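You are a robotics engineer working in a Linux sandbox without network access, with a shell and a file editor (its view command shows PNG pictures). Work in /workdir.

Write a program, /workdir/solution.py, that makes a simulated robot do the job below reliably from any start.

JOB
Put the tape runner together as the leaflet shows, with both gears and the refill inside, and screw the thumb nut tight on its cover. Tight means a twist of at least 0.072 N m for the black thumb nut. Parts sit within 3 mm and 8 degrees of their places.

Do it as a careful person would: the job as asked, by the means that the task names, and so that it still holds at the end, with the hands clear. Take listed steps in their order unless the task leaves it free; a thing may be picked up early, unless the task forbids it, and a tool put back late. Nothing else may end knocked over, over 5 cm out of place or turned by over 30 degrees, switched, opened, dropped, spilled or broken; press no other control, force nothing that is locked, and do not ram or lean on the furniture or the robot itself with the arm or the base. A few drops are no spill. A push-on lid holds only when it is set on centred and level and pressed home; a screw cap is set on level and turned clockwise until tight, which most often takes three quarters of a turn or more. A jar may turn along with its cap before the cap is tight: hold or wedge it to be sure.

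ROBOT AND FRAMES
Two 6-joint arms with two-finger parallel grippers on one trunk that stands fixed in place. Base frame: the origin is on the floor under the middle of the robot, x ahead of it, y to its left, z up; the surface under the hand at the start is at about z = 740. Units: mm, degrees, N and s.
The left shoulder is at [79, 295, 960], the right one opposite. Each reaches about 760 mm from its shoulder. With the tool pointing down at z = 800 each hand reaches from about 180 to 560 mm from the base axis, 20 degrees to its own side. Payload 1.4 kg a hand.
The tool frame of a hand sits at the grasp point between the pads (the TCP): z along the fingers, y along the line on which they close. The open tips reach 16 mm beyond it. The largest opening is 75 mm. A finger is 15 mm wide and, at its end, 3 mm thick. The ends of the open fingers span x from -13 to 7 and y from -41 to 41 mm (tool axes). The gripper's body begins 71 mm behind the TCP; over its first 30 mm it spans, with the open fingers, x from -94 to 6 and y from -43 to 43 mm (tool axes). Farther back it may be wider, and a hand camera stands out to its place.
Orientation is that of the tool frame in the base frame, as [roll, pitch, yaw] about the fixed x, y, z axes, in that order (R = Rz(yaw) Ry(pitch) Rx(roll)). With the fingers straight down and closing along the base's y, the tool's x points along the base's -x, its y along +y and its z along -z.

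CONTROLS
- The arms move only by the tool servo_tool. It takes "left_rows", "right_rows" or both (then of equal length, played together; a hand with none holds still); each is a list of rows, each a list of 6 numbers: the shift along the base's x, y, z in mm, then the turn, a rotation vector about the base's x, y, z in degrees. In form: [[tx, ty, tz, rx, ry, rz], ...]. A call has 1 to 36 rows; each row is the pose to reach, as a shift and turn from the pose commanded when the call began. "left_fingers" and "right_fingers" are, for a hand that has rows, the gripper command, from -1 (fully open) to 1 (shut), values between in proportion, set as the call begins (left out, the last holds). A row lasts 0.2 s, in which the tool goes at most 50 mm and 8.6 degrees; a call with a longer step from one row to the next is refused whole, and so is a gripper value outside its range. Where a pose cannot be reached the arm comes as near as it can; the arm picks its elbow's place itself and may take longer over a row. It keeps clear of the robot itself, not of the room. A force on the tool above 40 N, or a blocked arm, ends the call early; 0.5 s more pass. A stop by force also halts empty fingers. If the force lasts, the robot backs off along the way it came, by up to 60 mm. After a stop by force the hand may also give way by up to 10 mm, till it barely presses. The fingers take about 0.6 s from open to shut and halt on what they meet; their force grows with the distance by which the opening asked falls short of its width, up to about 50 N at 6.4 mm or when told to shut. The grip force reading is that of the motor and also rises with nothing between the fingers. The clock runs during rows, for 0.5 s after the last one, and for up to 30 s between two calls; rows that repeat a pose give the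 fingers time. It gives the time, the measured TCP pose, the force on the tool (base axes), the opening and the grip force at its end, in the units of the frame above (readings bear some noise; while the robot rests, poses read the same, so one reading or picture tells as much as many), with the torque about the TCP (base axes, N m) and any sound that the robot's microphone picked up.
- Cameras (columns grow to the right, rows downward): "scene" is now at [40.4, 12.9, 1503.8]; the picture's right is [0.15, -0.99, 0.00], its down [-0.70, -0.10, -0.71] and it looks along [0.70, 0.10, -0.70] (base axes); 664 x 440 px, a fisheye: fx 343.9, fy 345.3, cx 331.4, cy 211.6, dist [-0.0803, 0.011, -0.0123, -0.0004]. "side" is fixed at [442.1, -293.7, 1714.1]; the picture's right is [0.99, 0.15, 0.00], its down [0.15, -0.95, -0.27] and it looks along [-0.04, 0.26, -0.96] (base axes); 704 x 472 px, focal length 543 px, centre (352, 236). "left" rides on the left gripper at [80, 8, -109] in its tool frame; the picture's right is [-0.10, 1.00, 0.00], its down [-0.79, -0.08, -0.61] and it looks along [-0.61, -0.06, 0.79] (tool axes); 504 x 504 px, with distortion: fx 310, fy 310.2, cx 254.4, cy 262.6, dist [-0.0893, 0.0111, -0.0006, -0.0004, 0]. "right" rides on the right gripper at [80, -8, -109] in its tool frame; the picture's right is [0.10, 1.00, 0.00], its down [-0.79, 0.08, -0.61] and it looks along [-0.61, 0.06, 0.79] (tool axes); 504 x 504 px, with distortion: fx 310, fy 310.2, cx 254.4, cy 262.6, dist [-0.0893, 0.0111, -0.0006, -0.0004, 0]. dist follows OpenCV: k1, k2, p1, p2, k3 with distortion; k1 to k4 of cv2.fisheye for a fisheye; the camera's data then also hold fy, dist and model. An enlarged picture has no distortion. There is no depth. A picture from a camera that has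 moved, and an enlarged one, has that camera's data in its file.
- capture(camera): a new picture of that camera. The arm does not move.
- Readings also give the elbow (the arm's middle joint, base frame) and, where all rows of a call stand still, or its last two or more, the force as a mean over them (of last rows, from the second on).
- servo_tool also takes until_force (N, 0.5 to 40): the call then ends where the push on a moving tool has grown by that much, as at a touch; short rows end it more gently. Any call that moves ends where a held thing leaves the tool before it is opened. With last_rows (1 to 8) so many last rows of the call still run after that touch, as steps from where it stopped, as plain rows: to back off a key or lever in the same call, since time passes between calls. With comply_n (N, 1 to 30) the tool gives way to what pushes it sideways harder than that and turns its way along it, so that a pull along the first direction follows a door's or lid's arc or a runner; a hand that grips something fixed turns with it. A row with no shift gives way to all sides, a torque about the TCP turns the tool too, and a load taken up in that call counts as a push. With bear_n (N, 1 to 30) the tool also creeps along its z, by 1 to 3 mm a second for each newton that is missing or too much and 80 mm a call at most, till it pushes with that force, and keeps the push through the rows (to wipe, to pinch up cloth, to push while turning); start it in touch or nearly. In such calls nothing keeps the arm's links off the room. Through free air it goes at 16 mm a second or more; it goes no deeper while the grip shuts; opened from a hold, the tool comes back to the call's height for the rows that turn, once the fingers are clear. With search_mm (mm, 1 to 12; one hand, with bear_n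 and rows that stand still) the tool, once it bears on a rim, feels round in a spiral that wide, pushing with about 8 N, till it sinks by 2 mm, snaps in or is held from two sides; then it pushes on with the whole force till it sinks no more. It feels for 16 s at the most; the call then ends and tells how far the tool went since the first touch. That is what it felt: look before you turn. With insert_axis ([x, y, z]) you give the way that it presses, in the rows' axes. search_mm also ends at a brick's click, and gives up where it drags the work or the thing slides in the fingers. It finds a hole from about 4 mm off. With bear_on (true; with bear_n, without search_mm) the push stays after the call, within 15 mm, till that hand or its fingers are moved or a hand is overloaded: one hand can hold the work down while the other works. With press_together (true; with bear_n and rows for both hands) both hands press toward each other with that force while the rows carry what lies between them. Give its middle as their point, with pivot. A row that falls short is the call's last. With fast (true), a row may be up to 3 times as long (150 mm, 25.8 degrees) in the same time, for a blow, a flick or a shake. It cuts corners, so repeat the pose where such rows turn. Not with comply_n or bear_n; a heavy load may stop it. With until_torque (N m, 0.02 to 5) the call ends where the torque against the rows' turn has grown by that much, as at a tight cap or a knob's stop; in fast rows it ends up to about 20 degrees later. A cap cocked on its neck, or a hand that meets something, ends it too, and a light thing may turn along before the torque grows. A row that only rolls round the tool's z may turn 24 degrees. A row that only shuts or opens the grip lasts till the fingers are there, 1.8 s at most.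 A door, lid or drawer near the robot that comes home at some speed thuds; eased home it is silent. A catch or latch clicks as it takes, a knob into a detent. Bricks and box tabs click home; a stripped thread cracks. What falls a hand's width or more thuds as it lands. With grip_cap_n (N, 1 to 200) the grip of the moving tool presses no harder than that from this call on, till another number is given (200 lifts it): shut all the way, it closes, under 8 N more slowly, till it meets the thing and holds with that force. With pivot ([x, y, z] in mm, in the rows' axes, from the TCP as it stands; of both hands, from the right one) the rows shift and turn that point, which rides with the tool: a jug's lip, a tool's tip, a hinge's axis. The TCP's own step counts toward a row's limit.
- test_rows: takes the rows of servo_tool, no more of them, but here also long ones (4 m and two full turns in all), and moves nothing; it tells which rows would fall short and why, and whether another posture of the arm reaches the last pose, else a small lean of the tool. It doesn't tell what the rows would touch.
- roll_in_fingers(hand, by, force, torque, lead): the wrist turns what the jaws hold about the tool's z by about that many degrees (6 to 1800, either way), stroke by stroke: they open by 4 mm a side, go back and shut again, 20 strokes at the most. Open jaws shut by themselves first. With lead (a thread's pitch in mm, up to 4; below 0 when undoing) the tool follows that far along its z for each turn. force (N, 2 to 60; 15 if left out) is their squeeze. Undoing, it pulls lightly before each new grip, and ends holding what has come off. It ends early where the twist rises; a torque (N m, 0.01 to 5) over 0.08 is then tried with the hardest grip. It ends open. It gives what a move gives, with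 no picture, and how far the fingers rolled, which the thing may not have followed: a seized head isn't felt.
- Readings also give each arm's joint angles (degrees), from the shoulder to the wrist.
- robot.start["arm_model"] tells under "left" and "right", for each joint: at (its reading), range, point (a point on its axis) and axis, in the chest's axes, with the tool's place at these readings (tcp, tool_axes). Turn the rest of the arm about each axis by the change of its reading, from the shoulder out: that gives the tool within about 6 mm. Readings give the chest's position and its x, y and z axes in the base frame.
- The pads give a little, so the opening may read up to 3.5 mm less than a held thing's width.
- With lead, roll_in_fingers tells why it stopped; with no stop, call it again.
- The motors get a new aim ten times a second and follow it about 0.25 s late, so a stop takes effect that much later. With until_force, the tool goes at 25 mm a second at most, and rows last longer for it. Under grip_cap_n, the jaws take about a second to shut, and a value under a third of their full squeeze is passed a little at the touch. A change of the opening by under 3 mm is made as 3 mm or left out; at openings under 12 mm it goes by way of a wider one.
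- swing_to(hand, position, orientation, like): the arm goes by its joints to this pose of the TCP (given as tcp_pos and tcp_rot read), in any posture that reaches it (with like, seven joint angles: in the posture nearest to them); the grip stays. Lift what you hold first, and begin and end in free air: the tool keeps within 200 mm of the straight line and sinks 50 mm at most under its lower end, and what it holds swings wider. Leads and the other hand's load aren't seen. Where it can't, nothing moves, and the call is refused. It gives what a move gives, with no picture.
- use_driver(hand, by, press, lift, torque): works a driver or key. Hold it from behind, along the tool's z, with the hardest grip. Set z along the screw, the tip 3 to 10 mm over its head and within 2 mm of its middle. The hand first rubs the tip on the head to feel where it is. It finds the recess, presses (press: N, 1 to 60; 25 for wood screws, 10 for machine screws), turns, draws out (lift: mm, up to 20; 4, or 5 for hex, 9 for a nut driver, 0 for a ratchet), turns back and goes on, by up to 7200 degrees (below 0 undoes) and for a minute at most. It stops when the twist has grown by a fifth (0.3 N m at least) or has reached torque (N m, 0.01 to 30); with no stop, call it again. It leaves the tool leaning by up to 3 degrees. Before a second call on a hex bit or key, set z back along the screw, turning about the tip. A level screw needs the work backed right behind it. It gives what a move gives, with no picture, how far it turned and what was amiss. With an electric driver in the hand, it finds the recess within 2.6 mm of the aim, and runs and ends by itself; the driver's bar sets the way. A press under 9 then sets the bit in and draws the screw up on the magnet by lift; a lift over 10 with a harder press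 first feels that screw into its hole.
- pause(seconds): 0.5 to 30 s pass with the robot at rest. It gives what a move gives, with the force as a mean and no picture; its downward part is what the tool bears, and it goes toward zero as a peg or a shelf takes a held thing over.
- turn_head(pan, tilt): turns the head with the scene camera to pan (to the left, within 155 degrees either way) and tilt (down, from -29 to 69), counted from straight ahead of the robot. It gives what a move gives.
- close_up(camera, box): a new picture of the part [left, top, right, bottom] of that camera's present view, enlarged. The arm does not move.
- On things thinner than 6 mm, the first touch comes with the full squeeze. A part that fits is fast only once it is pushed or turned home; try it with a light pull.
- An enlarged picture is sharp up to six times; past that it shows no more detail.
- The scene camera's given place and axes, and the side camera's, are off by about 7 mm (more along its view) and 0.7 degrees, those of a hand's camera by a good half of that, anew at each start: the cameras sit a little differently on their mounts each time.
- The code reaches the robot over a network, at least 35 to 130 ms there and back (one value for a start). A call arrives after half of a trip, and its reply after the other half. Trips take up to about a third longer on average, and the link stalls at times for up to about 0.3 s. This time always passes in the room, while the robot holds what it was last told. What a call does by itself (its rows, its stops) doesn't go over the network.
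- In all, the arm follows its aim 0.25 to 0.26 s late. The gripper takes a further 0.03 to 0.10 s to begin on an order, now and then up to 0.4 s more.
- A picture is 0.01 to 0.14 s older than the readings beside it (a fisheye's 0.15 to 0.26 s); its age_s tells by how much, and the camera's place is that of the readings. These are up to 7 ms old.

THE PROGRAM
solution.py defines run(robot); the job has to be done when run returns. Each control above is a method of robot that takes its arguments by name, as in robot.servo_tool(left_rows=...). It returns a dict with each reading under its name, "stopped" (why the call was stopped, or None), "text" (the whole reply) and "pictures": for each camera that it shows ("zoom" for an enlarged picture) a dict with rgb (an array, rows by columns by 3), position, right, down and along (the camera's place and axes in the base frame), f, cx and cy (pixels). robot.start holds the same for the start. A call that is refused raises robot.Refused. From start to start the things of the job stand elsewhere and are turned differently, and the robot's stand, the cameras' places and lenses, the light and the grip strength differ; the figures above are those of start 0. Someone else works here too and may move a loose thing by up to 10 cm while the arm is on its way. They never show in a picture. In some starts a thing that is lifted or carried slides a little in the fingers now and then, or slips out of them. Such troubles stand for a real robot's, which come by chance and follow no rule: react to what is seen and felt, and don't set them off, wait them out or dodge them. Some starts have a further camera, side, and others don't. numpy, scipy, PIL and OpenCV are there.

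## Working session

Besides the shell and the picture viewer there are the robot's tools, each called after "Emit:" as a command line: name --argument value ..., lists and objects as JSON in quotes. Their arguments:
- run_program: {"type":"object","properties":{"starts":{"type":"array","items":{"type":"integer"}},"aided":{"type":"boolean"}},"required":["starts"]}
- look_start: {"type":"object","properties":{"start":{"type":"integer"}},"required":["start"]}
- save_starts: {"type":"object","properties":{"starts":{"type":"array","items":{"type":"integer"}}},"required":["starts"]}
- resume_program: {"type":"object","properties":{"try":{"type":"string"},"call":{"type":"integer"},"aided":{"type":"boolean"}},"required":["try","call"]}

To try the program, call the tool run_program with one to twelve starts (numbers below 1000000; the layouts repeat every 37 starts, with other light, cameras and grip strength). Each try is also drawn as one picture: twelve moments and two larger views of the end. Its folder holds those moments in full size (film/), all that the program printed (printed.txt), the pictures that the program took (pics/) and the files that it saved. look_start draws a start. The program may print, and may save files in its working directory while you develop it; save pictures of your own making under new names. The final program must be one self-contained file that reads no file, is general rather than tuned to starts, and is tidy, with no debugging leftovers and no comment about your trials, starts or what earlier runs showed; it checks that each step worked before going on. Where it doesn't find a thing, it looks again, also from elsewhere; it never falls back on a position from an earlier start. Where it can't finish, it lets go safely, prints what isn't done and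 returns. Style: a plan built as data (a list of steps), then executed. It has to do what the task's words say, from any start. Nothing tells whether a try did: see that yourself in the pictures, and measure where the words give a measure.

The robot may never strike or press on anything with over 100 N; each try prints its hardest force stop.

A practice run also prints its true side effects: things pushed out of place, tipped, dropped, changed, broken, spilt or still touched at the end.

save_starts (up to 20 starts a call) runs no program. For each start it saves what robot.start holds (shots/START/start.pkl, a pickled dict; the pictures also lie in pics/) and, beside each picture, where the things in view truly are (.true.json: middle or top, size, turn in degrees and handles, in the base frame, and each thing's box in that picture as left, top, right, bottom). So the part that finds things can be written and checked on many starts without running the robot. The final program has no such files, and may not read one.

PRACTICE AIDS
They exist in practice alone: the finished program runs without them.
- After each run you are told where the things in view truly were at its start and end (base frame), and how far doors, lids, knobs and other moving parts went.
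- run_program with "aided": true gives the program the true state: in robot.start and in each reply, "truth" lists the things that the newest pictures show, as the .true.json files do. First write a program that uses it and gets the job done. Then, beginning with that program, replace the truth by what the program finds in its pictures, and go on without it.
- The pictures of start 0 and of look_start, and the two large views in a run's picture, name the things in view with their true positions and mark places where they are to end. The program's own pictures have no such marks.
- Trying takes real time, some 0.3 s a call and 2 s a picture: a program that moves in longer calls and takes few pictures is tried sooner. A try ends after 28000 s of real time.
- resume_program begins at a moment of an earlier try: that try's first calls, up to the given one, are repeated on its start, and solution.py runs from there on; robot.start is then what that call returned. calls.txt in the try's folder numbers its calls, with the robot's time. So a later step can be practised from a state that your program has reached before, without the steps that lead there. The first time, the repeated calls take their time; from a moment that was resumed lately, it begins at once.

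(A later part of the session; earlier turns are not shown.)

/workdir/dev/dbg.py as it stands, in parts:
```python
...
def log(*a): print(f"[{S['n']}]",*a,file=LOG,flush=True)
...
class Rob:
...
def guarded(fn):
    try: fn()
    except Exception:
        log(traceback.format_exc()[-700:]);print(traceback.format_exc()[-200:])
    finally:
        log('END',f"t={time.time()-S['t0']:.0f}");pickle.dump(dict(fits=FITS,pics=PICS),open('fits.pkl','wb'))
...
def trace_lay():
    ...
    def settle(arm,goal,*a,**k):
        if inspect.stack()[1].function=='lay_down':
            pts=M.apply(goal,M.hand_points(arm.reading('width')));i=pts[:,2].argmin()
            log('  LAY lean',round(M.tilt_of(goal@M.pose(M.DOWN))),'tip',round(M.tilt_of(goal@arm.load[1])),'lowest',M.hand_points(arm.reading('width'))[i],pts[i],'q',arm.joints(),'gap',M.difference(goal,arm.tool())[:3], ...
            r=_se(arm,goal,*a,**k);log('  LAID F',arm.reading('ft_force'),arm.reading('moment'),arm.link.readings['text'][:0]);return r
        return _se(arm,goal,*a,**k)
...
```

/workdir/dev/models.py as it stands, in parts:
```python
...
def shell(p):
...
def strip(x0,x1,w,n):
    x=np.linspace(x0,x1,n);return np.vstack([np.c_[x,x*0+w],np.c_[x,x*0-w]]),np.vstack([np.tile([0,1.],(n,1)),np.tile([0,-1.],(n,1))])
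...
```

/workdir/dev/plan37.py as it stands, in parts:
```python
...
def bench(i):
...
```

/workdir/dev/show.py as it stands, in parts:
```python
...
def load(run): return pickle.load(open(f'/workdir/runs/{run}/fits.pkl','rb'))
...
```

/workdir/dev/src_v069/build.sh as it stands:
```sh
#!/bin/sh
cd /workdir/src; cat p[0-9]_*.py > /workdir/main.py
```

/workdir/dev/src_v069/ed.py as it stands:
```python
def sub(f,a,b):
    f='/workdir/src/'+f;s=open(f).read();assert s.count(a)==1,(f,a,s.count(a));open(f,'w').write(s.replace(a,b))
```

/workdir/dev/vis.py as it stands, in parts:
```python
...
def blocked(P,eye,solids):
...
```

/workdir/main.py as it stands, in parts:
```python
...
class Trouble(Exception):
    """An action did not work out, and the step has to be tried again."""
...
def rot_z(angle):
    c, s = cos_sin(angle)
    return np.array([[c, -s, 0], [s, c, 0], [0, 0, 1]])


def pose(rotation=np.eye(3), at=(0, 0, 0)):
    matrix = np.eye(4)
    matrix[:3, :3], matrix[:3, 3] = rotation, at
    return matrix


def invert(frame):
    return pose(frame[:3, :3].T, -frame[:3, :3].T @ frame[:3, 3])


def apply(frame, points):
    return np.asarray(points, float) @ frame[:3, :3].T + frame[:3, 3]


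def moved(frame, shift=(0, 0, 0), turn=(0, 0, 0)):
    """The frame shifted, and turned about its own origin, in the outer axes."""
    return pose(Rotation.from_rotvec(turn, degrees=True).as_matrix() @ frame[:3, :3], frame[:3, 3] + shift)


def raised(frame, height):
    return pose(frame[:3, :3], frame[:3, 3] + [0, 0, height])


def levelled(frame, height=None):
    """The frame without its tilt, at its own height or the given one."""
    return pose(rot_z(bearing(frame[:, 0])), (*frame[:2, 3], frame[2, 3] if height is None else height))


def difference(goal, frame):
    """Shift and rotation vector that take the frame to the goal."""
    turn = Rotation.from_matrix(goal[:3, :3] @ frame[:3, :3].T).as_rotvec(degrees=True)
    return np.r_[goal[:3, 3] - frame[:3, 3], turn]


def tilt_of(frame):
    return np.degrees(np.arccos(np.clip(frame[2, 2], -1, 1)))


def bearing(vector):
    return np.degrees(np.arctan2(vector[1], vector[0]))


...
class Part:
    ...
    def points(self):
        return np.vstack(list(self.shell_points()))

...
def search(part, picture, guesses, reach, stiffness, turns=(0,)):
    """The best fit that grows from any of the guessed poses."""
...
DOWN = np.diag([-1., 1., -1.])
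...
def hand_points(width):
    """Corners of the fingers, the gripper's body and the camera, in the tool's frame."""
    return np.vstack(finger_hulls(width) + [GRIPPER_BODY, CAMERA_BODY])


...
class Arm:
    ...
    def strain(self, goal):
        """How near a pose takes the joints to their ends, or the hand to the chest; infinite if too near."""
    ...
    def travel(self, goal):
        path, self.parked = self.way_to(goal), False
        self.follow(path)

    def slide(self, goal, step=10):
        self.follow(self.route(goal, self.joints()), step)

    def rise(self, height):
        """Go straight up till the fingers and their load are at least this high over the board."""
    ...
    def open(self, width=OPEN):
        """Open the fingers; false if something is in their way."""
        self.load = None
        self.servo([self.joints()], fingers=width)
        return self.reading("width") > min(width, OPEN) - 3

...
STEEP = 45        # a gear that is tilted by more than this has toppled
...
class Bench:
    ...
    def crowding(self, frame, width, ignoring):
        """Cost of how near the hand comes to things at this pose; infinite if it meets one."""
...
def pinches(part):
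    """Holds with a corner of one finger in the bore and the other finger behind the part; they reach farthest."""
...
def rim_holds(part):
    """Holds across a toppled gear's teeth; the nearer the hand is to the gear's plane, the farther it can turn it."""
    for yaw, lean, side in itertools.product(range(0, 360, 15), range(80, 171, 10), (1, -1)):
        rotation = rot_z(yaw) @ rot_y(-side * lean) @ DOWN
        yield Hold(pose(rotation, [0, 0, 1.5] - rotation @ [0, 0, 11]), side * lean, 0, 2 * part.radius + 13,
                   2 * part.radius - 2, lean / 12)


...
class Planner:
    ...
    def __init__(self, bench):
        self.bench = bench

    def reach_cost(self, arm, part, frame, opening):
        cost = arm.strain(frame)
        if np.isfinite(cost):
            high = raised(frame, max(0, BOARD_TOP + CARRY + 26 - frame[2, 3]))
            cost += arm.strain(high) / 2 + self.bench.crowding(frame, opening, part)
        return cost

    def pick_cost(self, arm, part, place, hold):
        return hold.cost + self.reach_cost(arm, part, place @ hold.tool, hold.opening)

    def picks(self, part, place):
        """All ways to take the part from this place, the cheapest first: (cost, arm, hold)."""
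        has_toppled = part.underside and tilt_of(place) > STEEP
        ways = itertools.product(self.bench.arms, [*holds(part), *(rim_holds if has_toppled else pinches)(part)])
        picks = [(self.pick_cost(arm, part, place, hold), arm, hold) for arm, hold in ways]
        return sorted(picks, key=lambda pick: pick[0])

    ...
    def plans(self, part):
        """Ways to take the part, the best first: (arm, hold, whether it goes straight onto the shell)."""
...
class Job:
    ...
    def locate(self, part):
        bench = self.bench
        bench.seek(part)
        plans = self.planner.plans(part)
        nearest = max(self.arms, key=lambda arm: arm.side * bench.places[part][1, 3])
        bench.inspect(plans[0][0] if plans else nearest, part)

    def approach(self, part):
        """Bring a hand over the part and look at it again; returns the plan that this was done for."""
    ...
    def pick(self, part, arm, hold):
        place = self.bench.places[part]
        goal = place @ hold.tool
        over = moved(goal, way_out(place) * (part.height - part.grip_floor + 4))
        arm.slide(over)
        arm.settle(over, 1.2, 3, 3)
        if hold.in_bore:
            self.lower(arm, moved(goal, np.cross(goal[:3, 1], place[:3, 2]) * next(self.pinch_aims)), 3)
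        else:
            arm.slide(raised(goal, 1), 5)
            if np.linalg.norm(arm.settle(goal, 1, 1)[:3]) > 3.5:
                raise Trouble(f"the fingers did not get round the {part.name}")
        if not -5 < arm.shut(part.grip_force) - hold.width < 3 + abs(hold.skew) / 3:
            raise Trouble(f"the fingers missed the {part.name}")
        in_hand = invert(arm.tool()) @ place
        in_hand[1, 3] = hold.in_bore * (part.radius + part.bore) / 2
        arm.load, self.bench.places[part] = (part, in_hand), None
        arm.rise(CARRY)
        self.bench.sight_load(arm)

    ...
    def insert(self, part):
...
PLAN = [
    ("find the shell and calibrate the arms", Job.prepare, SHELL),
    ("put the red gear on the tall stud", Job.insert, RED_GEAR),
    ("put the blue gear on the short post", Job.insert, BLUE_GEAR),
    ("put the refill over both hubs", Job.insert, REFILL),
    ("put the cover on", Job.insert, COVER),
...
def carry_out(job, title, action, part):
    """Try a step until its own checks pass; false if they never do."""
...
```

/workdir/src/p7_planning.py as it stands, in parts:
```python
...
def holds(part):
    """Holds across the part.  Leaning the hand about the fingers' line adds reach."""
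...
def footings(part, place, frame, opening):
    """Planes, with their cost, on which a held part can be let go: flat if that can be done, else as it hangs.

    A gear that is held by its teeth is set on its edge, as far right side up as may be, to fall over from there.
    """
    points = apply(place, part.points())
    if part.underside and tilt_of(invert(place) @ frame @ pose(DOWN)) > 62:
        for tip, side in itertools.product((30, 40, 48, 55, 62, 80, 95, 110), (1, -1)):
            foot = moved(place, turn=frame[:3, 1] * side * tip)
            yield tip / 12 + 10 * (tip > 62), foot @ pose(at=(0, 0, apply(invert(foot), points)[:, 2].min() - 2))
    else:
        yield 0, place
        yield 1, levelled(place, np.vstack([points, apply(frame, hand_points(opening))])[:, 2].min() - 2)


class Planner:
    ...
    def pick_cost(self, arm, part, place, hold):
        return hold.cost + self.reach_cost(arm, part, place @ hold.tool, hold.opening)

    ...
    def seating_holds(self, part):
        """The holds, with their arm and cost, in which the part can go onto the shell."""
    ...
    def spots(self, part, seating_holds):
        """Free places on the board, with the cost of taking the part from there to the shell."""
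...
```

```bash
cd /workdir/src; python3 - <<'E'
from ed import sub
sub('p7_planning.py','''    points = apply(place, part.points())
    if part.underside and tilt_of(invert(place) @ frame @ pose(DOWN)) > 62:
        for tip, side in itertools.product((30, 40, 48, 55, 62, 80, 95, 110), (1, -1)):
            foot = moved(place, turn=frame[:3, 1] * side * tip)
            yield tip / 12 + 10 * (tip > 62), foot @ pose(at=(0, 0, apply(invert(foot), points)[:, 2].min() - 2))
    else:
        yield 0, place
        yield 1, levelled(place, np.vstack([points, apply(frame, hand_points(opening))])[:, 2].min() - 2)
''','''    own, hand = apply(place, part.points()), apply(frame, hand_points(opening))
    if part.underside and tilt_of(invert(place) @ frame @ pose(DOWN)) > 62:
        for tip, side in itertools.product((30, 40, 48, 55, 62, 80, 95, 110), (1, -1)):
            foot = moved(place, turn=frame[:3, 1] * side * tip)
            edge, lowest = (apply(invert(foot), points)[:, 2].min() for points in (own, hand))
            fall = max(2, edge - lowest + 6)
            if fall < 18:
                yield tip / 12 + 10 * (tip > 62) + fall / 4, foot @ pose(at=(0, 0, edge - fall))
    else:
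        yield 0, place
        yield 1, levelled(place, np.vstack([own, hand])[:, 2].min() - 2)
''')
E
sh build.sh; cd ..; python3 dev/t_plan.py | head -6
cat >> dev/dbg.py <<'E'
def topple(job,part,az,over=None):
    """Dev only: take a gear by its hub and let it go on its edge, so that it falls hub down."""
    import itertools
    b,pl=job.bench,job.planner;job.locate(part);P=b.places[part];sp=pl.spots(part,pl.seating_holds(part));opts=[]
    if over is not None: sp=[(0,b.shell@M.pose(at=over))]
    for c,arm,h in [(pl.pick_cost(a,part,P,h),a,h) for a in job.arms for h in M.holds(part) if h.lean in(-40,48,40)]:
        if np.isfinite(c): opts.append((c,arm,h))
    best=(np.inf,)
    for c,arm,h in sorted(opts,key=lambda o:o[0])[:30]:
        F=P@h.tool
        for side in (1,-1):
            foot=M.moved(P,turn=F[:3,1]*side*88)
            low=min(M.apply(M.invert(foot),M.apply(P,part.points()))[:,2].min()-2,M.apply(M.invert(foot),M.apply(F,M.hand_points(30)))[:,2].min()-5)
            if low<-40: continue
            foot=foot@M.pose(at=(0,0,low))
            for (sc,spot),yaw in itertools.product(sp[:12],range(0,360,30)):
                G=spot@M.pose(M.rot_z(yaw))@M.invert(foot)@F;z=(G@M.invert(h.tool))[:3,2]
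                cost=c+arm.strain(G)+arm.strain(M.raised(G,40))+abs((M.bearing(z)-az+180)%360-180)/10
                if cost<best[0]: best=(cost,arm,h,G)
    _,arm,h,G=best
    keep=pl.plans;pl.plans=lambda p:[(arm,h,False)]
    try: job.approach(part)
    finally: pl.plans=keep
    job.pick(part,arm,h);arm.travel(M.raised(G,40));arm.slide(G);arm.settle(G,3,1,3);arm.open(60);arm.slide(M.raised(G,30));arm.rise(50)
    b.places[part]=None;log('TOPPLED',part.name)
E
cat > solution.py <<'E'
import sys; sys.path.insert(0,'/workdir/dev')
from dbg import *
trace_lay()
def run(robot):
    def go():
        job=M.Job(Rob(robot));M.carry_out(job,*M.PLAN[0]);M.ATTEMPTS=6
        rng=np.random.default_rng(int(abs(robot.start['left_tcp_pos'][0])*10))
        for k,p in ((1,M.RED_GEAR),(2,M.BLUE_GEAR)):
            over=(rng.uniform(10,45),rng.uniform(-12,12),14) if rng.random()<.5 else None
            M.carry_out(job,'topple',lambda j,p:topple(j,p,rng.uniform(0,360),over),p)
            if not M.carry_out(job,*M.PLAN[k]): break
        M.carry_out(job,*M.STAND_DOWN)
    guarded(go)
E
```

```text
480 154 red  l140>95   l100>55   l90>40    r-90>48   l-90>48   l90>40    r-90>48   r-90>48   l-130>80  0.6s
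480 154 blue l130>80   l110>62   l-130>95  r120>80   l-100>55  l-80>40   r-80>40   r120>80   l-140>95  0.6s
530 104 red  l150>110  l-100>55  l-90>48   l-90>48   l-90>48   l90>40    r-90>48   r-110>62  r-130>80  0.9s
530 104 blue --        l120>80   r160>110  r120>80   l-100>55  r-80>40   r-80>40   r120>80   l-140>95  0.5s
530 4 red  r140>95   r140>95   l-90>48   r90>40    r-90>48   r-90>48   r90>40    r-110>62  l-130>80  1.0s
530 4 blue r130>80   r130>80   r120>80   r-130>95  r-100>55  r-80>40   r-80>40   r120>80   r-140>95  0.9s
```

Emit:
run_program --starts '[300,303,305,307]' --aided true

```text
start 300: the program ran to its end; ended at 397 s after 293 calls; force stops 0; side effects: none; picture: runs/086_start300/film.png
truly, at the start (base frame, mm): large red gear middle [416.0, 164.0, 756.0], turned -86.0 degrees; small blue gear middle [388.0, 13.0, 756.0], turned -145.0 degrees; tape refill middle [556.0, 297.0, 754.0], turned 114.0 degrees; teal runner cover middle [622.0, -13.0, 758.0], turned -110.0 degrees; black thumb nut middle [538.0, -35.0, 754.0], turned 10.0 degrees; runner parts board middle [495.0, 80.0, 747.0], turned -90.0 degrees; grey runner shell middle [530.0, 76.0, 762.0], turned -90.0 degrees
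truly, at the end (base frame, mm): large red gear middle [530.0, 104.0, 758.0], turned 1.0 degrees; small blue gear middle [531.0, 73.0, 758.0], turned -58.0 degrees; tape refill middle [556.0, 297.0, 754.0], turned 114.0 degrees; teal runner cover middle [622.0, -12.0, 758.0], turned -110.0 degrees; black thumb nut middle [538.0, -35.0, 754.0], turned 10.0 degrees; red foam heart middle [637.0, -489.0, 754.0], turned -90.0 degrees; foam sticker f middle [640.0, -423.0, 754.0], turned -90.0 degrees; foam sticker o middle [640.0, -555.0, 754.0], turned -90.0 degrees

start 303: the program ran to its end; ended at 480 s after 340 calls; force stops 0; side effects: none; picture: runs/086_start303/film.png
truly, at the start (base frame, mm): large red gear middle [407.0, 15.0, 756.0], turned 177.0 degrees; small blue gear middle [318.0, -60.0, 756.0], turned -4.0 degrees; tape refill middle [564.0, 206.0, 754.0], turned 130.0 degrees; teal runner cover middle [588.0, 44.0, 755.0], turned -92.0 degrees; black thumb nut middle [394.0, 110.0, 754.0], turned 87.0 degrees; runner parts board middle [445.0, 80.0, 747.0], turned -90.0 degrees; grey runner shell middle [480.0, 76.0, 762.0], turned -90.0 degrees
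truly, at the end (base frame, mm): large red gear middle [481.0, 104.0, 758.0], turned -140.0 degrees; small blue gear middle [481.0, 72.0, 758.0], turned 104.0 degrees; tape refill middle [564.0, 206.0, 754.0], turned 130.0 degrees; teal runner cover middle [588.0, 44.0, 755.0], turned -92.0 degrees; black thumb nut middle [394.0, 110.0, 754.0], turned 87.0 degrees; red foam heart middle [587.0, -489.0, 754.0], turned -90.0 degrees; foam sticker f middle [590.0, -423.0, 754.0], turned -90.0 degrees; foam sticker o middle [590.0, -555.0, 754.0], turned -90.0 degrees

start 305: the program ran to its end; ended at 403 s after 308 calls; force stops 0; side effects: none; picture: runs/086_start305/film.png
truly, at the start (base frame, mm): large red gear middle [297.0, -158.0, 756.0], turned 176.0 degrees; small blue gear middle [256.0, -74.0, 752.0], turned -66.0 degrees; tape refill middle [501.0, 165.0, 754.0], turned 172.0 degrees; teal runner cover middle [455.0, -287.0, 758.0], turned -176.0 degrees; black thumb nut middle [347.0, -144.0, 754.0], turned -109.0 degrees; runner parts board middle [395.0, -70.0, 747.0], turned -90.0 degrees; grey runner shell middle [430.0, -74.0, 762.0], turned -90.0 degrees; tape runner leaflet middle [688.0, 44.0, 873.0], turned -91.0 degrees
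truly, at the end (base frame, mm): large red gear middle [431.0, -45.0, 758.0], turned -18.0 degrees; small blue gear middle [431.0, -76.0, 758.0], turned -169.0 degrees; tape refill middle [501.0, 165.0, 754.0], turned 172.0 degrees; teal runner cover middle [455.0, -287.0, 758.0], turned -176.0 degrees; black thumb nut middle [347.0, -144.0, 754.0], turned -109.0 degrees; foam sticker f middle [540.0, -573.0, 754.0], turned -90.0 degrees; red foam heart middle [537.0, -639.0, 754.0], turned -90.0 degrees; foam sticker o middle [540.0, -705.0, 754.0], turned -90.0 degrees; foam sticker p middle [618.0, -573.0, 754.0], turned -90.0 degrees; foam sticker c middle [618.0, -639.0, 754.0], turned -90.0 degrees; runner parts board middle [395.0, -70.0, 747.0], turned -90.0 degrees

start 307: the program ran to its end; ended at 461 s after 340 calls; force stops 0; side effects: none; picture: runs/086_start307/film.png
truly, at the start (base frame, mm): large red gear middle [365.0, 195.0, 756.0], turned 32.0 degrees; small blue gear middle [266.0, 131.0, 756.0], turned -122.0 degrees; tape refill middle [497.0, 262.0, 754.0], turned 127.0 degrees; teal runner cover middle [489.0, -59.0, 758.0], turned 160.0 degrees; black thumb nut middle [392.0, 42.0, 754.0], turned -105.0 degrees; runner parts board middle [395.0, 130.0, 747.0], turned -90.0 degrees; grey runner shell middle [430.0, 126.0, 762.0], turned -90.0 degrees
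truly, at the end (base frame, mm): large red gear middle [430.0, 153.0, 758.0], turned -153.0 degrees; small blue gear middle [430.0, 122.0, 758.0], turned -6.0 degrees; tape refill middle [505.0, 259.0, 754.0], turned 131.0 degrees; teal runner cover middle [489.0, -59.0, 758.0], turned 160.0 degrees; black thumb nut middle [392.0, 42.0, 754.0], turned -105.0 degrees; foam sticker o middle [540.0, -505.0, 754.0], turned -90.0 degrees; red foam heart middle [537.0, -439.0, 754.0], turned -90.0 degrees; foam sticker f middle [540.0, -373.0, 754.0], turned -90.0 degrees; foam sticker n middle [618.0, -505.0, 754.0], turned -90.0 degrees; foam sticker c middle [618.0, -439.0, 754.0], turned -90.0 degrees; runner parts board middle [395.0, 130.0, 747.0], turned -90.0 degrees; foam sticker p middle [618.0, -373.0, 754.0], turned -90.0 degrees; grey runner shell middle [430.0, 126.0, 762.0], turned -90.0 degrees
Trying to put the red gear on the tall stud: the fingers did not get round the red gear.
Trying to put the red gear on the tall stud: the fingers did not get round the red gear.
Trying to put the red gear on the tall stud: the fingers did not get round the red gear.
Trying to put the red gear on the tall stud: the fingers did not get round the red gear.
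Getting the hands up: the left arm fell short.
```

```bash
cd /workdir; cat > dev/top.sh <<'E'
for f in runs/$1_start*/dbg.txt; do echo $f; python3 - $f <<'P'
import sys,re
on=False;o=[]
for l in open(sys.argv[1]):
    n=l.split(']')[0][1:]
    if 'TOPPLED' in l: on=True;o.append('\n  TOPPLED '+l.split()[2])
    if 'STATE' in l and on: on=False;o.append('DONE')
    if not on: continue
    m=re.search(r'(inspect|approach) .* q=(\S+) .* tilt (\S+) \|.*tilt (\d+)',l)
    if m: o.append(f'{m[1][0]}{n}:q{m[2]},{float(m[3]):.0f}/{m[4]}')
    m=re.search(r'or_toppled .* q=(\S+) .* tilt (\S+) \|.*tilt (\d+)',l)
    if m: 
        if o[-1].startswith('t'+n): o.pop()
        o.append(f't{n}:q{m[1]},{float(m[2]):.0f}/{m[3]}')
    m=re.search(r'LAY lean (\d+) tip (\d+)',l)
    if m: o.append(f'LAY{m[1]}/{m[2]}')
    m=re.search(r'LAID F \[.*?(\S+)\]',l)
    if m: o.append(f'F{m[1]}')
    if ' shut ' in l: o.append('w'+l.split()[-1])
    if 'TROUBLE' in l or 'STOP' in l: o.append('!'+l.split(' ',2)[2].strip()[:45])
print(' '.join(o))
P
done
E
sh dev/top.sh 086
```

```text
runs/086_start300/dbg.txt

  TOPPLED red i119:q0.95,0/0 a124:q0.91,0/0 w13.0 LAY0/0 F0.1 i142:q0.87,0/0 a147:q0.87,0/0 w12.2 DONE 
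  TOPPLED blue t221:q0.98,114/118 i227:q0.99,118/118 a232:q0.99,118/118 w21.2 LAY40/40 F0.7 i250:q0.91,1/0 a255:q0.90,0/0 w11.2 DONE
runs/086_start303/dbg.txt

  TOPPLED red t121:q0.98,138/139 i129:q0.53,141/139 t129:q1.00,139/139 a134:q0.53,139/139 w35.8 LAY42/48 F2.1 i153:q0.83,0/0 a158:q0.83,1/0 w12.5 DONE 
  TOPPLED blue t237:q0.98,117/120 i243:q0.98,120/120 a249:q0.98,120/120 w21.4 LAY49/30 F1.3 i269:q0.88,1/0 a274:q0.89,0/0 w10.8 LAY0/0 F2.4 i291:q0.89,0/0 a297:q0.89,0/0 w10.6 DONE
runs/086_start305/dbg.txt

  TOPPLED red t118:q1.00,137/139 i126:q0.99,140/139 a131:q0.68,140/139 w35.8 LAY42/48 F0.2 i146:q0.85,0/0 a154:q0.92,0/0 w12.8 LAY0/0 F1.2 i174:q0.91,1/0 a179:q0.90,0/0 w13.1 DONE 
  TOPPLED blue i260:q0.84,0/0 a265:q0.85,0/0 w10.6 DONE
runs/086_start307/dbg.txt

  TOPPLED red t111:q0.68,65/85 i118:q0.27,23/85 t118:q0.88,85/85 a124:q0.83,85/85 !the fingers did not get round the red gear i141:q0.89,85/85 a147:q0.78,85/85 !the fingers did not get round the red gear i164:q0.87,85/85 a170:q0.76,85/85 !the fingers did not get round the red gear i187:q0.89,85/85 a193:q0.80,85/85 !the fingers did not get round the red gear !the left arm fell short i210:q0.87,0/0 a215:q0.92,0/0 w13.1 DONE 
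  TOPPLED blue i296:q0.84,14/14 a301:q0.78,14/14 w10.6 DONE
```

```bash
cd /workdir; grep -vE "nudge|identify" runs/086_start307/dbg.txt | sed -n '/TOPPLED red/,/^\[215\]/p' | grep -E "plans|settle|approach red|TROUBLE|follow|TEST" | cut -c1-150 | head -24; python3 dev/show.py 086_start307 118 124 193 210
```

```text
[115]   plans 35 [('left', -105, -14, 0, 0, True), ('left', -120, -14, 0, 0, True)]
[118]   plans 13 [('left', 60, 40, 0, 0, False), ('left', 45, 48, 0, 0, False)]
[124]   approach red gear q=0.83 [425.5 134.3 768.3] yaw -12.4 tilt 84.7 | true mid-est [5.8 1.9 1.1] yaw 171.0 tilt 85
[126]   settle [ 0.  -0.4 -0.4  0.1  0.  -0.2]
[133]   settle [-1.2 -0.4 -4.4  0.1 -0.4 -0.4]
[133] TROUBLE the fingers did not get round the red gear
[137]   plans 13 [('left', 60, 40, 0, 0, False), ('left', 45, 48, 0, 0, False)]
[141]   plans 13 [('left', 60, 40, 0, 0, False), ('left', 45, 48, 0, 0, False)]
[147]   approach red gear q=0.78 [425.1 134.3 768. ] yaw -12.4 tilt 84.8 | true mid-est [6.1 1.9 1.3] yaw 171.0 tilt 85
[149]   settle [ 0.3 -0.5 -0.3  0.2 -0.1  0.2]
[156]   settle [-2.2 -0.1 -5.   0.2 -0.2 -0.5]
[156] TROUBLE the fingers did not get round the red gear
[160]   plans 13 [('left', 60, 40, 0, 0, False), ('left', 45, 48, 0, 0, False)]
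[164]   plans 13 [('left', 60, 40, 0, 0, False), ('left', 45, 48, 0, 0, False)]
[170]   approach red gear q=0.76 [425.6 134.3 768.4] yaw -12.6 tilt 84.7 | true mid-est [5.6 2.  0.9] yaw 171.0 tilt 85
[172]   settle [ 0.2  0.1 -0.3  0.1 -0.   0.1]
[179]   settle [-0.9 -0.5 -4.7  0.4 -0.4 -0.4]
[179] TROUBLE the fingers did not get round the red gear
[183]   plans 13 [('left', 60, 40, 0, 0, False), ('left', 45, 48, 0, 0, False)]
[187]   plans 13 [('left', 60, 40, 0, 0, False), ('left', 45, 48, 0, 0, False)]
[193]   approach red gear q=0.80 [425.5 134.1 768.2] yaw -12.6 tilt 84.8 | true mid-est [5.8 2.2 1.2] yaw 171.0 tilt 85
[197]   settle [ 0.3  0.2  1.5 -0.   0.  -0. ]
[204]   settle [-1.2  0.8 -5.8  0.8 -0.5 -0.5]
[204] TROUBLE the fingers did not get round the red gear
```

View /workdir/v/f.png

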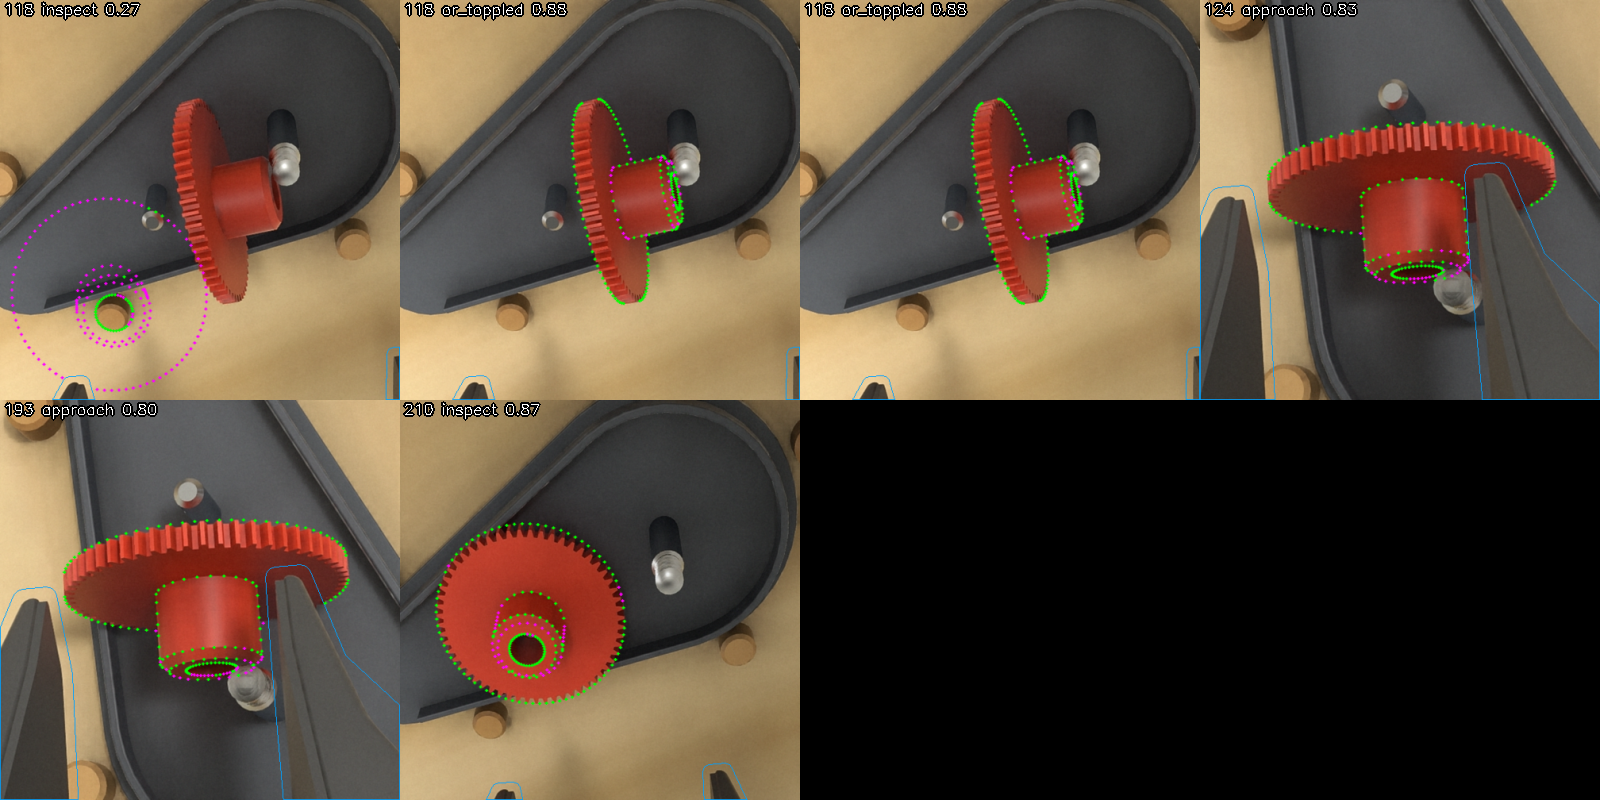

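```bash
cd /workdir/src; python3 - <<'E'
from ed import sub
sub('p7_planning.py','''        has_toppled = part.underside and tilt_of(place) > STEEP
        ways = itertools.product(self.bench.arms, [*holds(part), *(rim_holds if has_toppled else pinches)(part)])
        picks = [(self.pick_cost(arm, part, place, hold), arm, hold) for arm, hold in ways]
''','''        ways = rim_holds(part) if part.underside and tilt_of(place) > STEEP else [*holds(part), *pinches(part)]
        picks = [(self.pick_cost(arm, part, place, hold), arm, hold) for hold in ways for arm in self.bench.arms]
''')
sub('p7_planning.py','''        self.bench = bench

''','''        self.bench = bench
        self.blocked = []  # tool poses that the hand has failed to get to

''')
sub('p7_planning.py','''        return hold.cost + self.reach_cost(arm, part, place @ hold.tool, hold.opening)
''','''        frame = place @ hold.tool
        failures = sum(np.linalg.norm(frame[:3, 3] - other[:3, 3]) < 12
                       and np.linalg.norm(difference(frame, other)[3:]) < 25 for other in self.blocked)
        return hold.cost + 3 * failures + self.reach_cost(arm, part, frame, hold.opening)
''')
sub('p8_job.py','''                raise Trouble(f"the fingers did not get round''','''                self.planner.blocked.append(goal)
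                raise Trouble(f"the fingers did not get round''')
E
sh build.sh; cd ..; awk 'length>120 {print FNR": "$0}' main.py; sed -i 's/if rng.random()<.5 else None/if rng.random()<.8 else None/' solution.py
```

```text
(no output)
```

Emit:
run_program --starts '[307,428,302,310,407]' --aided true

```text
start 307: the program ran to its end; ended at 493 s after 350 calls; force stops 0; side effects: none; picture: runs/087_start307/film.png
truly, at the start (base frame, mm): large red gear middle [365.0, 195.0, 756.0], turned 32.0 degrees; small blue gear middle [266.0, 131.0, 756.0], turned -122.0 degrees; tape refill middle [497.0, 262.0, 754.0], turned 127.0 degrees; teal runner cover middle [489.0, -59.0, 758.0], turned 160.0 degrees; black thumb nut middle [392.0, 42.0, 754.0], turned -105.0 degrees; runner parts board middle [395.0, 130.0, 747.0], turned -90.0 degrees; grey runner shell middle [430.0, 126.0, 762.0], turned -90.0 degrees
truly, at the end (base frame, mm): large red gear middle [429.0, 155.0, 758.0], turned 151.0 degrees; small blue gear middle [429.0, 124.0, 758.0], turned -7.0 degrees; tape refill middle [507.0, 258.0, 754.0], turned 132.0 degrees; teal runner cover middle [489.0, -59.0, 758.0], turned 160.0 degrees; black thumb nut middle [392.0, 42.0, 754.0], turned -105.0 degrees; foam sticker o middle [540.0, -505.0, 754.0], turned -90.0 degrees; red foam heart middle [537.0, -439.0, 754.0], turned -90.0 degrees; foam sticker f middle [540.0, -373.0, 754.0], turned -90.0 degrees; foam sticker c middle [618.0, -439.0, 754.0], turned -90.0 degrees; foam sticker n middle [618.0, -505.0, 754.0], turned -90.0 degrees; runner parts board middle [395.0, 130.0, 747.0], turned -90.0 degrees; foam sticker p middle [618.0, -373.0, 754.0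], turned -90.0 degrees; grey runner shell middle [429.0, 127.0, 762.0], turned -91.0 degrees

start 428: the program ran to its end; ended at 388 s after 290 calls; force stops 0; side effects: none; picture: runs/087_start428/film.png
truly, at the start (base frame, mm): large red gear middle [428.0, 226.0, 756.0], turned 106.0 degrees; small blue gear middle [440.0, -97.0, 756.0], turned 148.0 degrees; tape refill middle [558.0, 268.0, 754.0], turned -101.0 degrees; teal runner cover middle [552.0, -96.0, 758.0], turned -44.0 degrees; black thumb nut middle [419.0, 62.0, 754.0], turned -169.0 degrees; runner parts board middle [445.0, 130.0, 747.0], turned -90.0 degrees; grey runner shell middle [480.0, 126.0, 762.0], turned -90.0 degrees; red foam heart middle [587.0, -439.0, 754.0], turned -90.0 degrees; foam sticker f middle [590.0, -373.0, 754.0], turned -90.0 degrees; foam sticker o middle [590.0, -505.0, 754.0], turned -90.0 degrees; foam sticker c middle [668.0, -439.0, 754.0], turned -90.0 degrees; foam sticker p middle [668.0, -373.0, 754.0], turned -90.0 degrees; foam sticker n middle [668.0, -505.0, 754.0], turned -90.0 degrees
truly, at the end (base frame, mm): large red gear middle [479.0, 154.0, 758.0], turned -104.0 degrees; small blue gear middle [480.0, 124.0, 758.0], turned 2.0 degrees; tape refill middle [558.0, 268.0, 754.0], turned -101.0 degrees; teal runner cover middle [552.0, -96.0, 758.0], turned -44.0 degrees; black thumb nut middle [419.0, 62.0, 754.0], turned -169.0 degrees; red foam heart middle [587.0, -439.0, 754.0], turned -90.0 degrees; foam sticker o middle [590.0, -505.0, 754.0], turned -90.0 degrees; foam sticker f middle [590.0, -373.0, 754.0], turned -90.0 degrees; runner parts board middle [445.0, 130.0, 747.0], turned -90.0 degrees

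start 302: the program ran to its end; ended at 521 s after 383 calls; force stops 0; side effects: none; picture: runs/087_start302/film.png
truly, at the start (base frame, mm): large red gear middle [322.0, 101.0, 756.0], turned -138.0 degrees; small blue gear middle [252.0, 13.0, 751.0], turned -95.0 degrees; tape refill middle [456.0, 157.0, 754.0], turned -120.0 degrees; teal runner cover middle [528.0, -100.0, 757.0], turned 110.0 degrees; black thumb nut middle [368.0, 46.0, 754.0], turned -127.0 degrees; runner parts board middle [395.0, 30.0, 747.0], turned -90.0 degrees; grey runner shell middle [430.0, 26.0, 762.0], turned -90.0 degrees; tape runner leaflet middle [724.0, 14.0, 873.0], turned -85.0 degrees
truly, at the end (base frame, mm): large red gear middle [430.0, 55.0, 758.0], turned 78.0 degrees; small blue gear middle [431.0, 23.0, 758.0], turned 121.0 degrees; tape refill middle [456.0, 157.0, 754.0], turned -120.0 degrees; teal runner cover middle [530.0, -99.0, 757.0], turned 109.0 degrees; black thumb nut middle [368.0, 46.0, 754.0], turned -127.0 degrees; foam sticker f middle [540.0, -473.0, 754.0], turned -90.0 degrees; red foam heart middle [537.0, -539.0, 754.0], turned -90.0 degrees; foam sticker o middle [540.0, -605.0, 754.0], turned -90.0 degrees; foam sticker p middle [618.0, -473.0, 754.0], turned -90.0 degrees; foam sticker c middle [618.0, -539.0, 754.0], turned -90.0 degrees; foam sticker n middle [618.0, -605.0, 754.0], turned -90.0 degrees
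Trying to topple: the red gear is not where it was seen.

start 310: the program ran to its end; ended at 350 s after 264 calls; force stops 0; side effects: none; picture: runs/087_start310/film.png
truly, at the start (base frame, mm): large red gear middle [415.0, 186.0, 756.0], turned 29.0 degrees; small blue gear middle [354.0, -43.0, 747.0], turned 34.0 degrees; tape refill middle [553.0, 356.0, 749.0], turned 158.0 degrees; teal runner cover middle [583.0, -46.0, 758.0], turned 21.0 degrees; black thumb nut middle [473.0, 59.0, 754.0], turned 134.0 degrees; runner parts board middle [495.0, 80.0, 747.0], turned -90.0 degrees; grey runner shell middle [530.0, 76.0, 762.0], turned -90.0 degrees
truly, at the end (base frame, mm): large red gear middle [529.0, 105.0, 758.0], turned 116.0 degrees; small blue gear middle [492.0, 72.0, 757.0], turned -53.0 degrees; tape refill middle [553.0, 356.0, 749.0], turned 158.0 degrees; teal runner cover middle [583.0, -46.0, 758.0], turned 21.0 degrees; black thumb nut middle [473.0, 59.0, 754.0], turned 134.0 degrees; red foam heart middle [637.0, -489.0, 754.0], turned -90.0 degrees; foam sticker f middle [640.0, -423.0, 754.0], turned -90.0 degrees; foam sticker o middle [640.0, -555.0, 754.0], turned -90.0 degrees
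Trying to put the blue gear on the short post: no hand gets at the blue gear where it lies.
Trying to put the blue gear on the short post: no hand gets at the blue gear where it lies.
Trying to put the blue gear on the short post: no hand gets at the blue gear where it lies.
Trying to put the blue gear on the short post: no hand gets at the blue gear where it lies.
Trying to put the blue gear on the short post: no hand gets at the blue gear where it lies.
Trying to put the blue gear on the short post: no hand gets at the blue gear where it lies.

start 407: the program ran to its end; ended at 582 s after 409 calls; force stops 0; side effects: none; picture: runs/087_start407/film.png
truly, at the start (base frame, mm): large red gear middle [368.0, 25.0, 756.0], turned -95.0 degrees; small blue gear middle [534.0, -192.0, 756.0], turned 167.0 degrees; tape refill middle [367.0, 210.0, 754.0], turned -31.0 degrees; teal runner cover middle [621.0, 55.0, 757.0], turned -71.0 degrees; black thumb nut middle [300.0, 65.0, 754.0], turned -96.0 degrees; runner parts board middle [435.0, 53.0, 747.0], turned -45.0 degrees; grey runner shell middle [462.0, 75.0, 762.0], turned -45.0 degrees; tape runner leaflet middle [609.0, 308.0, 873.0], turned -48.0 degrees
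truly, at the end (base frame, mm): large red gear middle [444.0, 94.0, 758.0], turned -3.0 degrees; small blue gear middle [466.0, 73.0, 758.0], turned 51.0 degrees; tape refill middle [367.0, 210.0, 754.0], turned -31.0 degrees; teal runner cover middle [621.0, 55.0, 757.0], turned -71.0 degrees; black thumb nut middle [300.0, 65.0, 754.0], turned -96.0 degrees; tape runner leaflet middle [609.0, 308.0, 873.0], turned -48.0 degrees
Trying to put the red gear on the tall stud: the red gear is not where it was seen.
Trying to put the blue gear on the short post: the blue gear has been moved.
```

```bash
cd /workdir; sh dev/top.sh 087
```

```text
runs/087_start302/dbg.txt

  TOPPLED red t145:q1.00,138/139 i153:q1.00,139/139 a158:q0.52,140/139 w35.7 LAY42/48 F6.2 i183:q0.88,0/0 a192:q0.83,0/0 w12.2 DONE 
  TOPPLED blue t265:q0.97,116/118 i272:q1.00,118/118 a277:q1.00,118/118 w21.8 LAY40/80 F0.4 i303:q0.19,1/118 t303:q0.98,117/118 a310:q0.89,117/118 w21.4 LAY45/55 F14.3 i331:q0.90,0/0 a338:q0.92,0/0 w10.5 DONE
runs/087_start307/dbg.txt

  TOPPLED red t110:q0.95,91/91 i117:q0.77,91/91 a122:q0.86,92/91 w35.2 LAY50/30 F-1.2 i142:q0.80,0/0 a147:q0.88,0/0 w13.1 LAY1/0 F1.6 i166:q0.81,0/0 a171:q0.85,0/0 w13.1 DONE 
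  TOPPLED blue t248:q0.99,125/126 i254:q0.93,126/126 a261:q0.48,126/126 w21.8 LAY39/40 F2.5 i285:q0.91,0/0 a290:q0.94,0/0 w10.6 DONE
runs/087_start310/dbg.txt

  TOPPLED red i126:q0.91,15/15 a131:q0.88,15/15 w13.2 LAY1/0 i152:q0.77,0/0 a157:q0.83,0/0 w12.6 DONE 
  TOPPLED blue i236:q0.39,28/120 t236:q0.92,121/120 !no hand gets at the blue gear where it lies i241:q0.92,121/120 !no hand gets at the blue gear where it lies i246:q0.92,121/120 !no hand gets at the blue gear where it lies i251:q0.92,121/120 !no hand gets at the blue gear where it lies i256:q0.92,121/120 !no hand gets at the blue gear where it lies i261:q0.91,121/120 !no hand gets at the blue gear where it lies
runs/087_start407/dbg.txt

  TOPPLED red i130:q0.33,0/180 t130:q0.95,180/180 a137:q0.96,179/180 w35.6 LAY50/80 F10.6 i159:q0.02,0/139 t159:q0.22,63/139 i162:q0.19,77/139 t162:q0.27,109/139 !the red gear is not where it was seen t171:q0.99,138/139 i179:q1.00,140/139 a188:q0.71,139/139 w35.6 LAY45/55 F4.1 i210:q0.86,0/0 a215:q0.86,0/0 w12.4 DONE 
  TOPPLED blue t297:q0.42,134/93 i304:q0.26,26/93 t304:q0.44,59/93 i307:q0.29,5/93 t307:q0.57,120/93 a316:q0.18,120/93 !the blue gear has been moved t327:q0.42,134/93 i334:q0.27,27/93 t334:q0.38,107/93 i337:q0.29,5/93 t337:q0.35,123/93 i340:q0.26,24/93 t340:q0.82,93/93 a345:q0.70,93/93 w21.8 LAY42/48 F1.3 i362:q0.90,0/0 a367:q0.92,0/0 w11.0 DONE
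runs/087_start428/dbg.txt

  TOPPLED red i120:q0.93,0/0 a125:q0.95,0/0 w13.2 DONE 
  TOPPLED blue t216:q0.98,114/117 i223:q0.94,117/117 a228:q0.94,117/117 w21.6 LAY48/62 F-0.8 i254:q0.96,0/0 a259:q0.87,0/0 w10.8 DONE
```

```bash
cd /workdir; grep -E "plans|TEST" runs/087_start310/dbg.txt | tail -4 | cut -c1-200; ls runs/087_start310/state*; cat > dev/t310.py <<'E'
import sys,pickle,glob;sys.path.insert(0,'/workdir/dev');sys.path.insert(0,'/workdir')
import numpy as np,main as M,collections
from t_plan import job
np.set_printoptions(precision=1,suppress=True)
PARTS={p.name:p for p in (M.SHELL,M.RED_GEAR,M.BLUE_GEAR,M.REFILL,M.COVER,M.NUT)}
st=pickle.load(open(sorted(glob.glob('runs/087_start310/state_*.pkl'),key=lambda f:int(f.split('_')[-1][:-4]))[-1],'rb'))
j=job(0,0);b=j.bench;b.shell,b.board=st['shell'],st['board'];b.places={PARTS[k]:v for k,v in st['places'].items()};b.fitted=[PARTS[k] for k in st['fitted']]
for a,d in zip(j.arms,st['arms']): a.zero,a.mount,a.base=d['zero'],d['mount'],d['base']
D=pickle.load(open('runs/087_start310/fits.pkl','rb'));P=[f for f in D['fits'] if f['n']==241][0]['r'][0];part=M.BLUE_GEAR;b.places[part]=P
print(P[:3,3],P[:3,2],b.shell[:3,3])
c=collections.Counter()
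for h in M.rim_holds(part):
    for a in j.arms:
        F=P@h.tool;k=(np.isfinite(a.strain(F)),np.isfinite(b.crowding(F,h.opening,part)));c[k]+=1
        if all(k): print(a.name,h.lean,round(j.planner.pick_cost(a,part,P,h),1),end='; ')
print(c);print([(a.name,h.lean) for a,h,d in j.planner.plans(part)])
E
python3 dev/t310.py
```

```text
[253]   plans 0 []
[256]   plans 0 []
[258]   plans 0 []
[261]   plans 0 []
runs/087_start310/state_202.pkl
runs/087_start310/state_84.pkl
[479.7  78.  759.3] [ 0.8 -0.2 -0.5] [521.9 111.5 748.9]
Counter({(np.False_, np.False_): 714, (np.True_, np.False_): 246})
[]
```

```bash
cd /workdir; ls; ls src dev | head -120; wc -l main.py dev/final_v069.py; cat solution.py | head -40
```

```text
__pycache__
dev
kin0.py
main.py
mont.py
pics
runs
sheet.py
shots
solution.py
solution.py.bak
src
start0
summ.py
v
dev:
__pycache__
a10.py
a7.py
a7b.py
a7c.py
a7d.py
a7e.py
a7f.py
a8.py
a9.py
b1.py
b2.py
base.py
bundle.py
d.sh
dbg.py
drag37.py
drift.py
drift2.py
ends.py
explore.py
explore2.py
explore3.py
final_v069.py
geo.py
geo_shell.py
hard.py
kp.py
lag1.py
lows.py
mend.py
models.py
nose37.py
nsheet.py
nut1.py
nut2.py
nut3.py
nut4.py
nut5.py
nut6.py
nut7.py
nutfit2.py
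pinch.py
pinch_test.py
plan37.py
play.py
range.py
replay.py
replay2.py
replay3.py
s.py
scale.py
show.py
src_v019
src_v028
src_v034
src_v044
src_v065
src_v069
t1.py
t310.py
t_plan.py
t_top.py
tight.py
tips.py
top.sh
topview.py
tr.py
tw.py
vis.py
watch.py
zerr.py

src:
build.sh
ed.py
p1_geometry.py
p2_parts.py
p3_vision.py
p4_arm.py
p5_calibration.py
p6_bench.py
p7_planning.py
p8_job.py
p9_run.py
  1702 main.py
  1651 dev/final_v069.py
  3353 total
import sys; sys.path.insert(0,'/workdir/dev')
from dbg import *
trace_lay()
def run(robot):
    def go():
        job=M.Job(Rob(robot));M.carry_out(job,*M.PLAN[0]);M.ATTEMPTS=6
        rng=np.random.default_rng(int(abs(robot.start['left_tcp_pos'][0])*10))
        for k,p in ((1,M.RED_GEAR),(2,M.BLUE_GEAR)):
            over=(rng.uniform(10,45),rng.uniform(-12,12),14) if rng.random()<.8 else None
            M.carry_out(job,'topple',lambda j,p:topple(j,p,rng.uniform(0,360),over),p)
            if not M.carry_out(job,*M.PLAN[k]): break
        M.carry_out(job,*M.STAND_DOWN)
    guarded(go)
```

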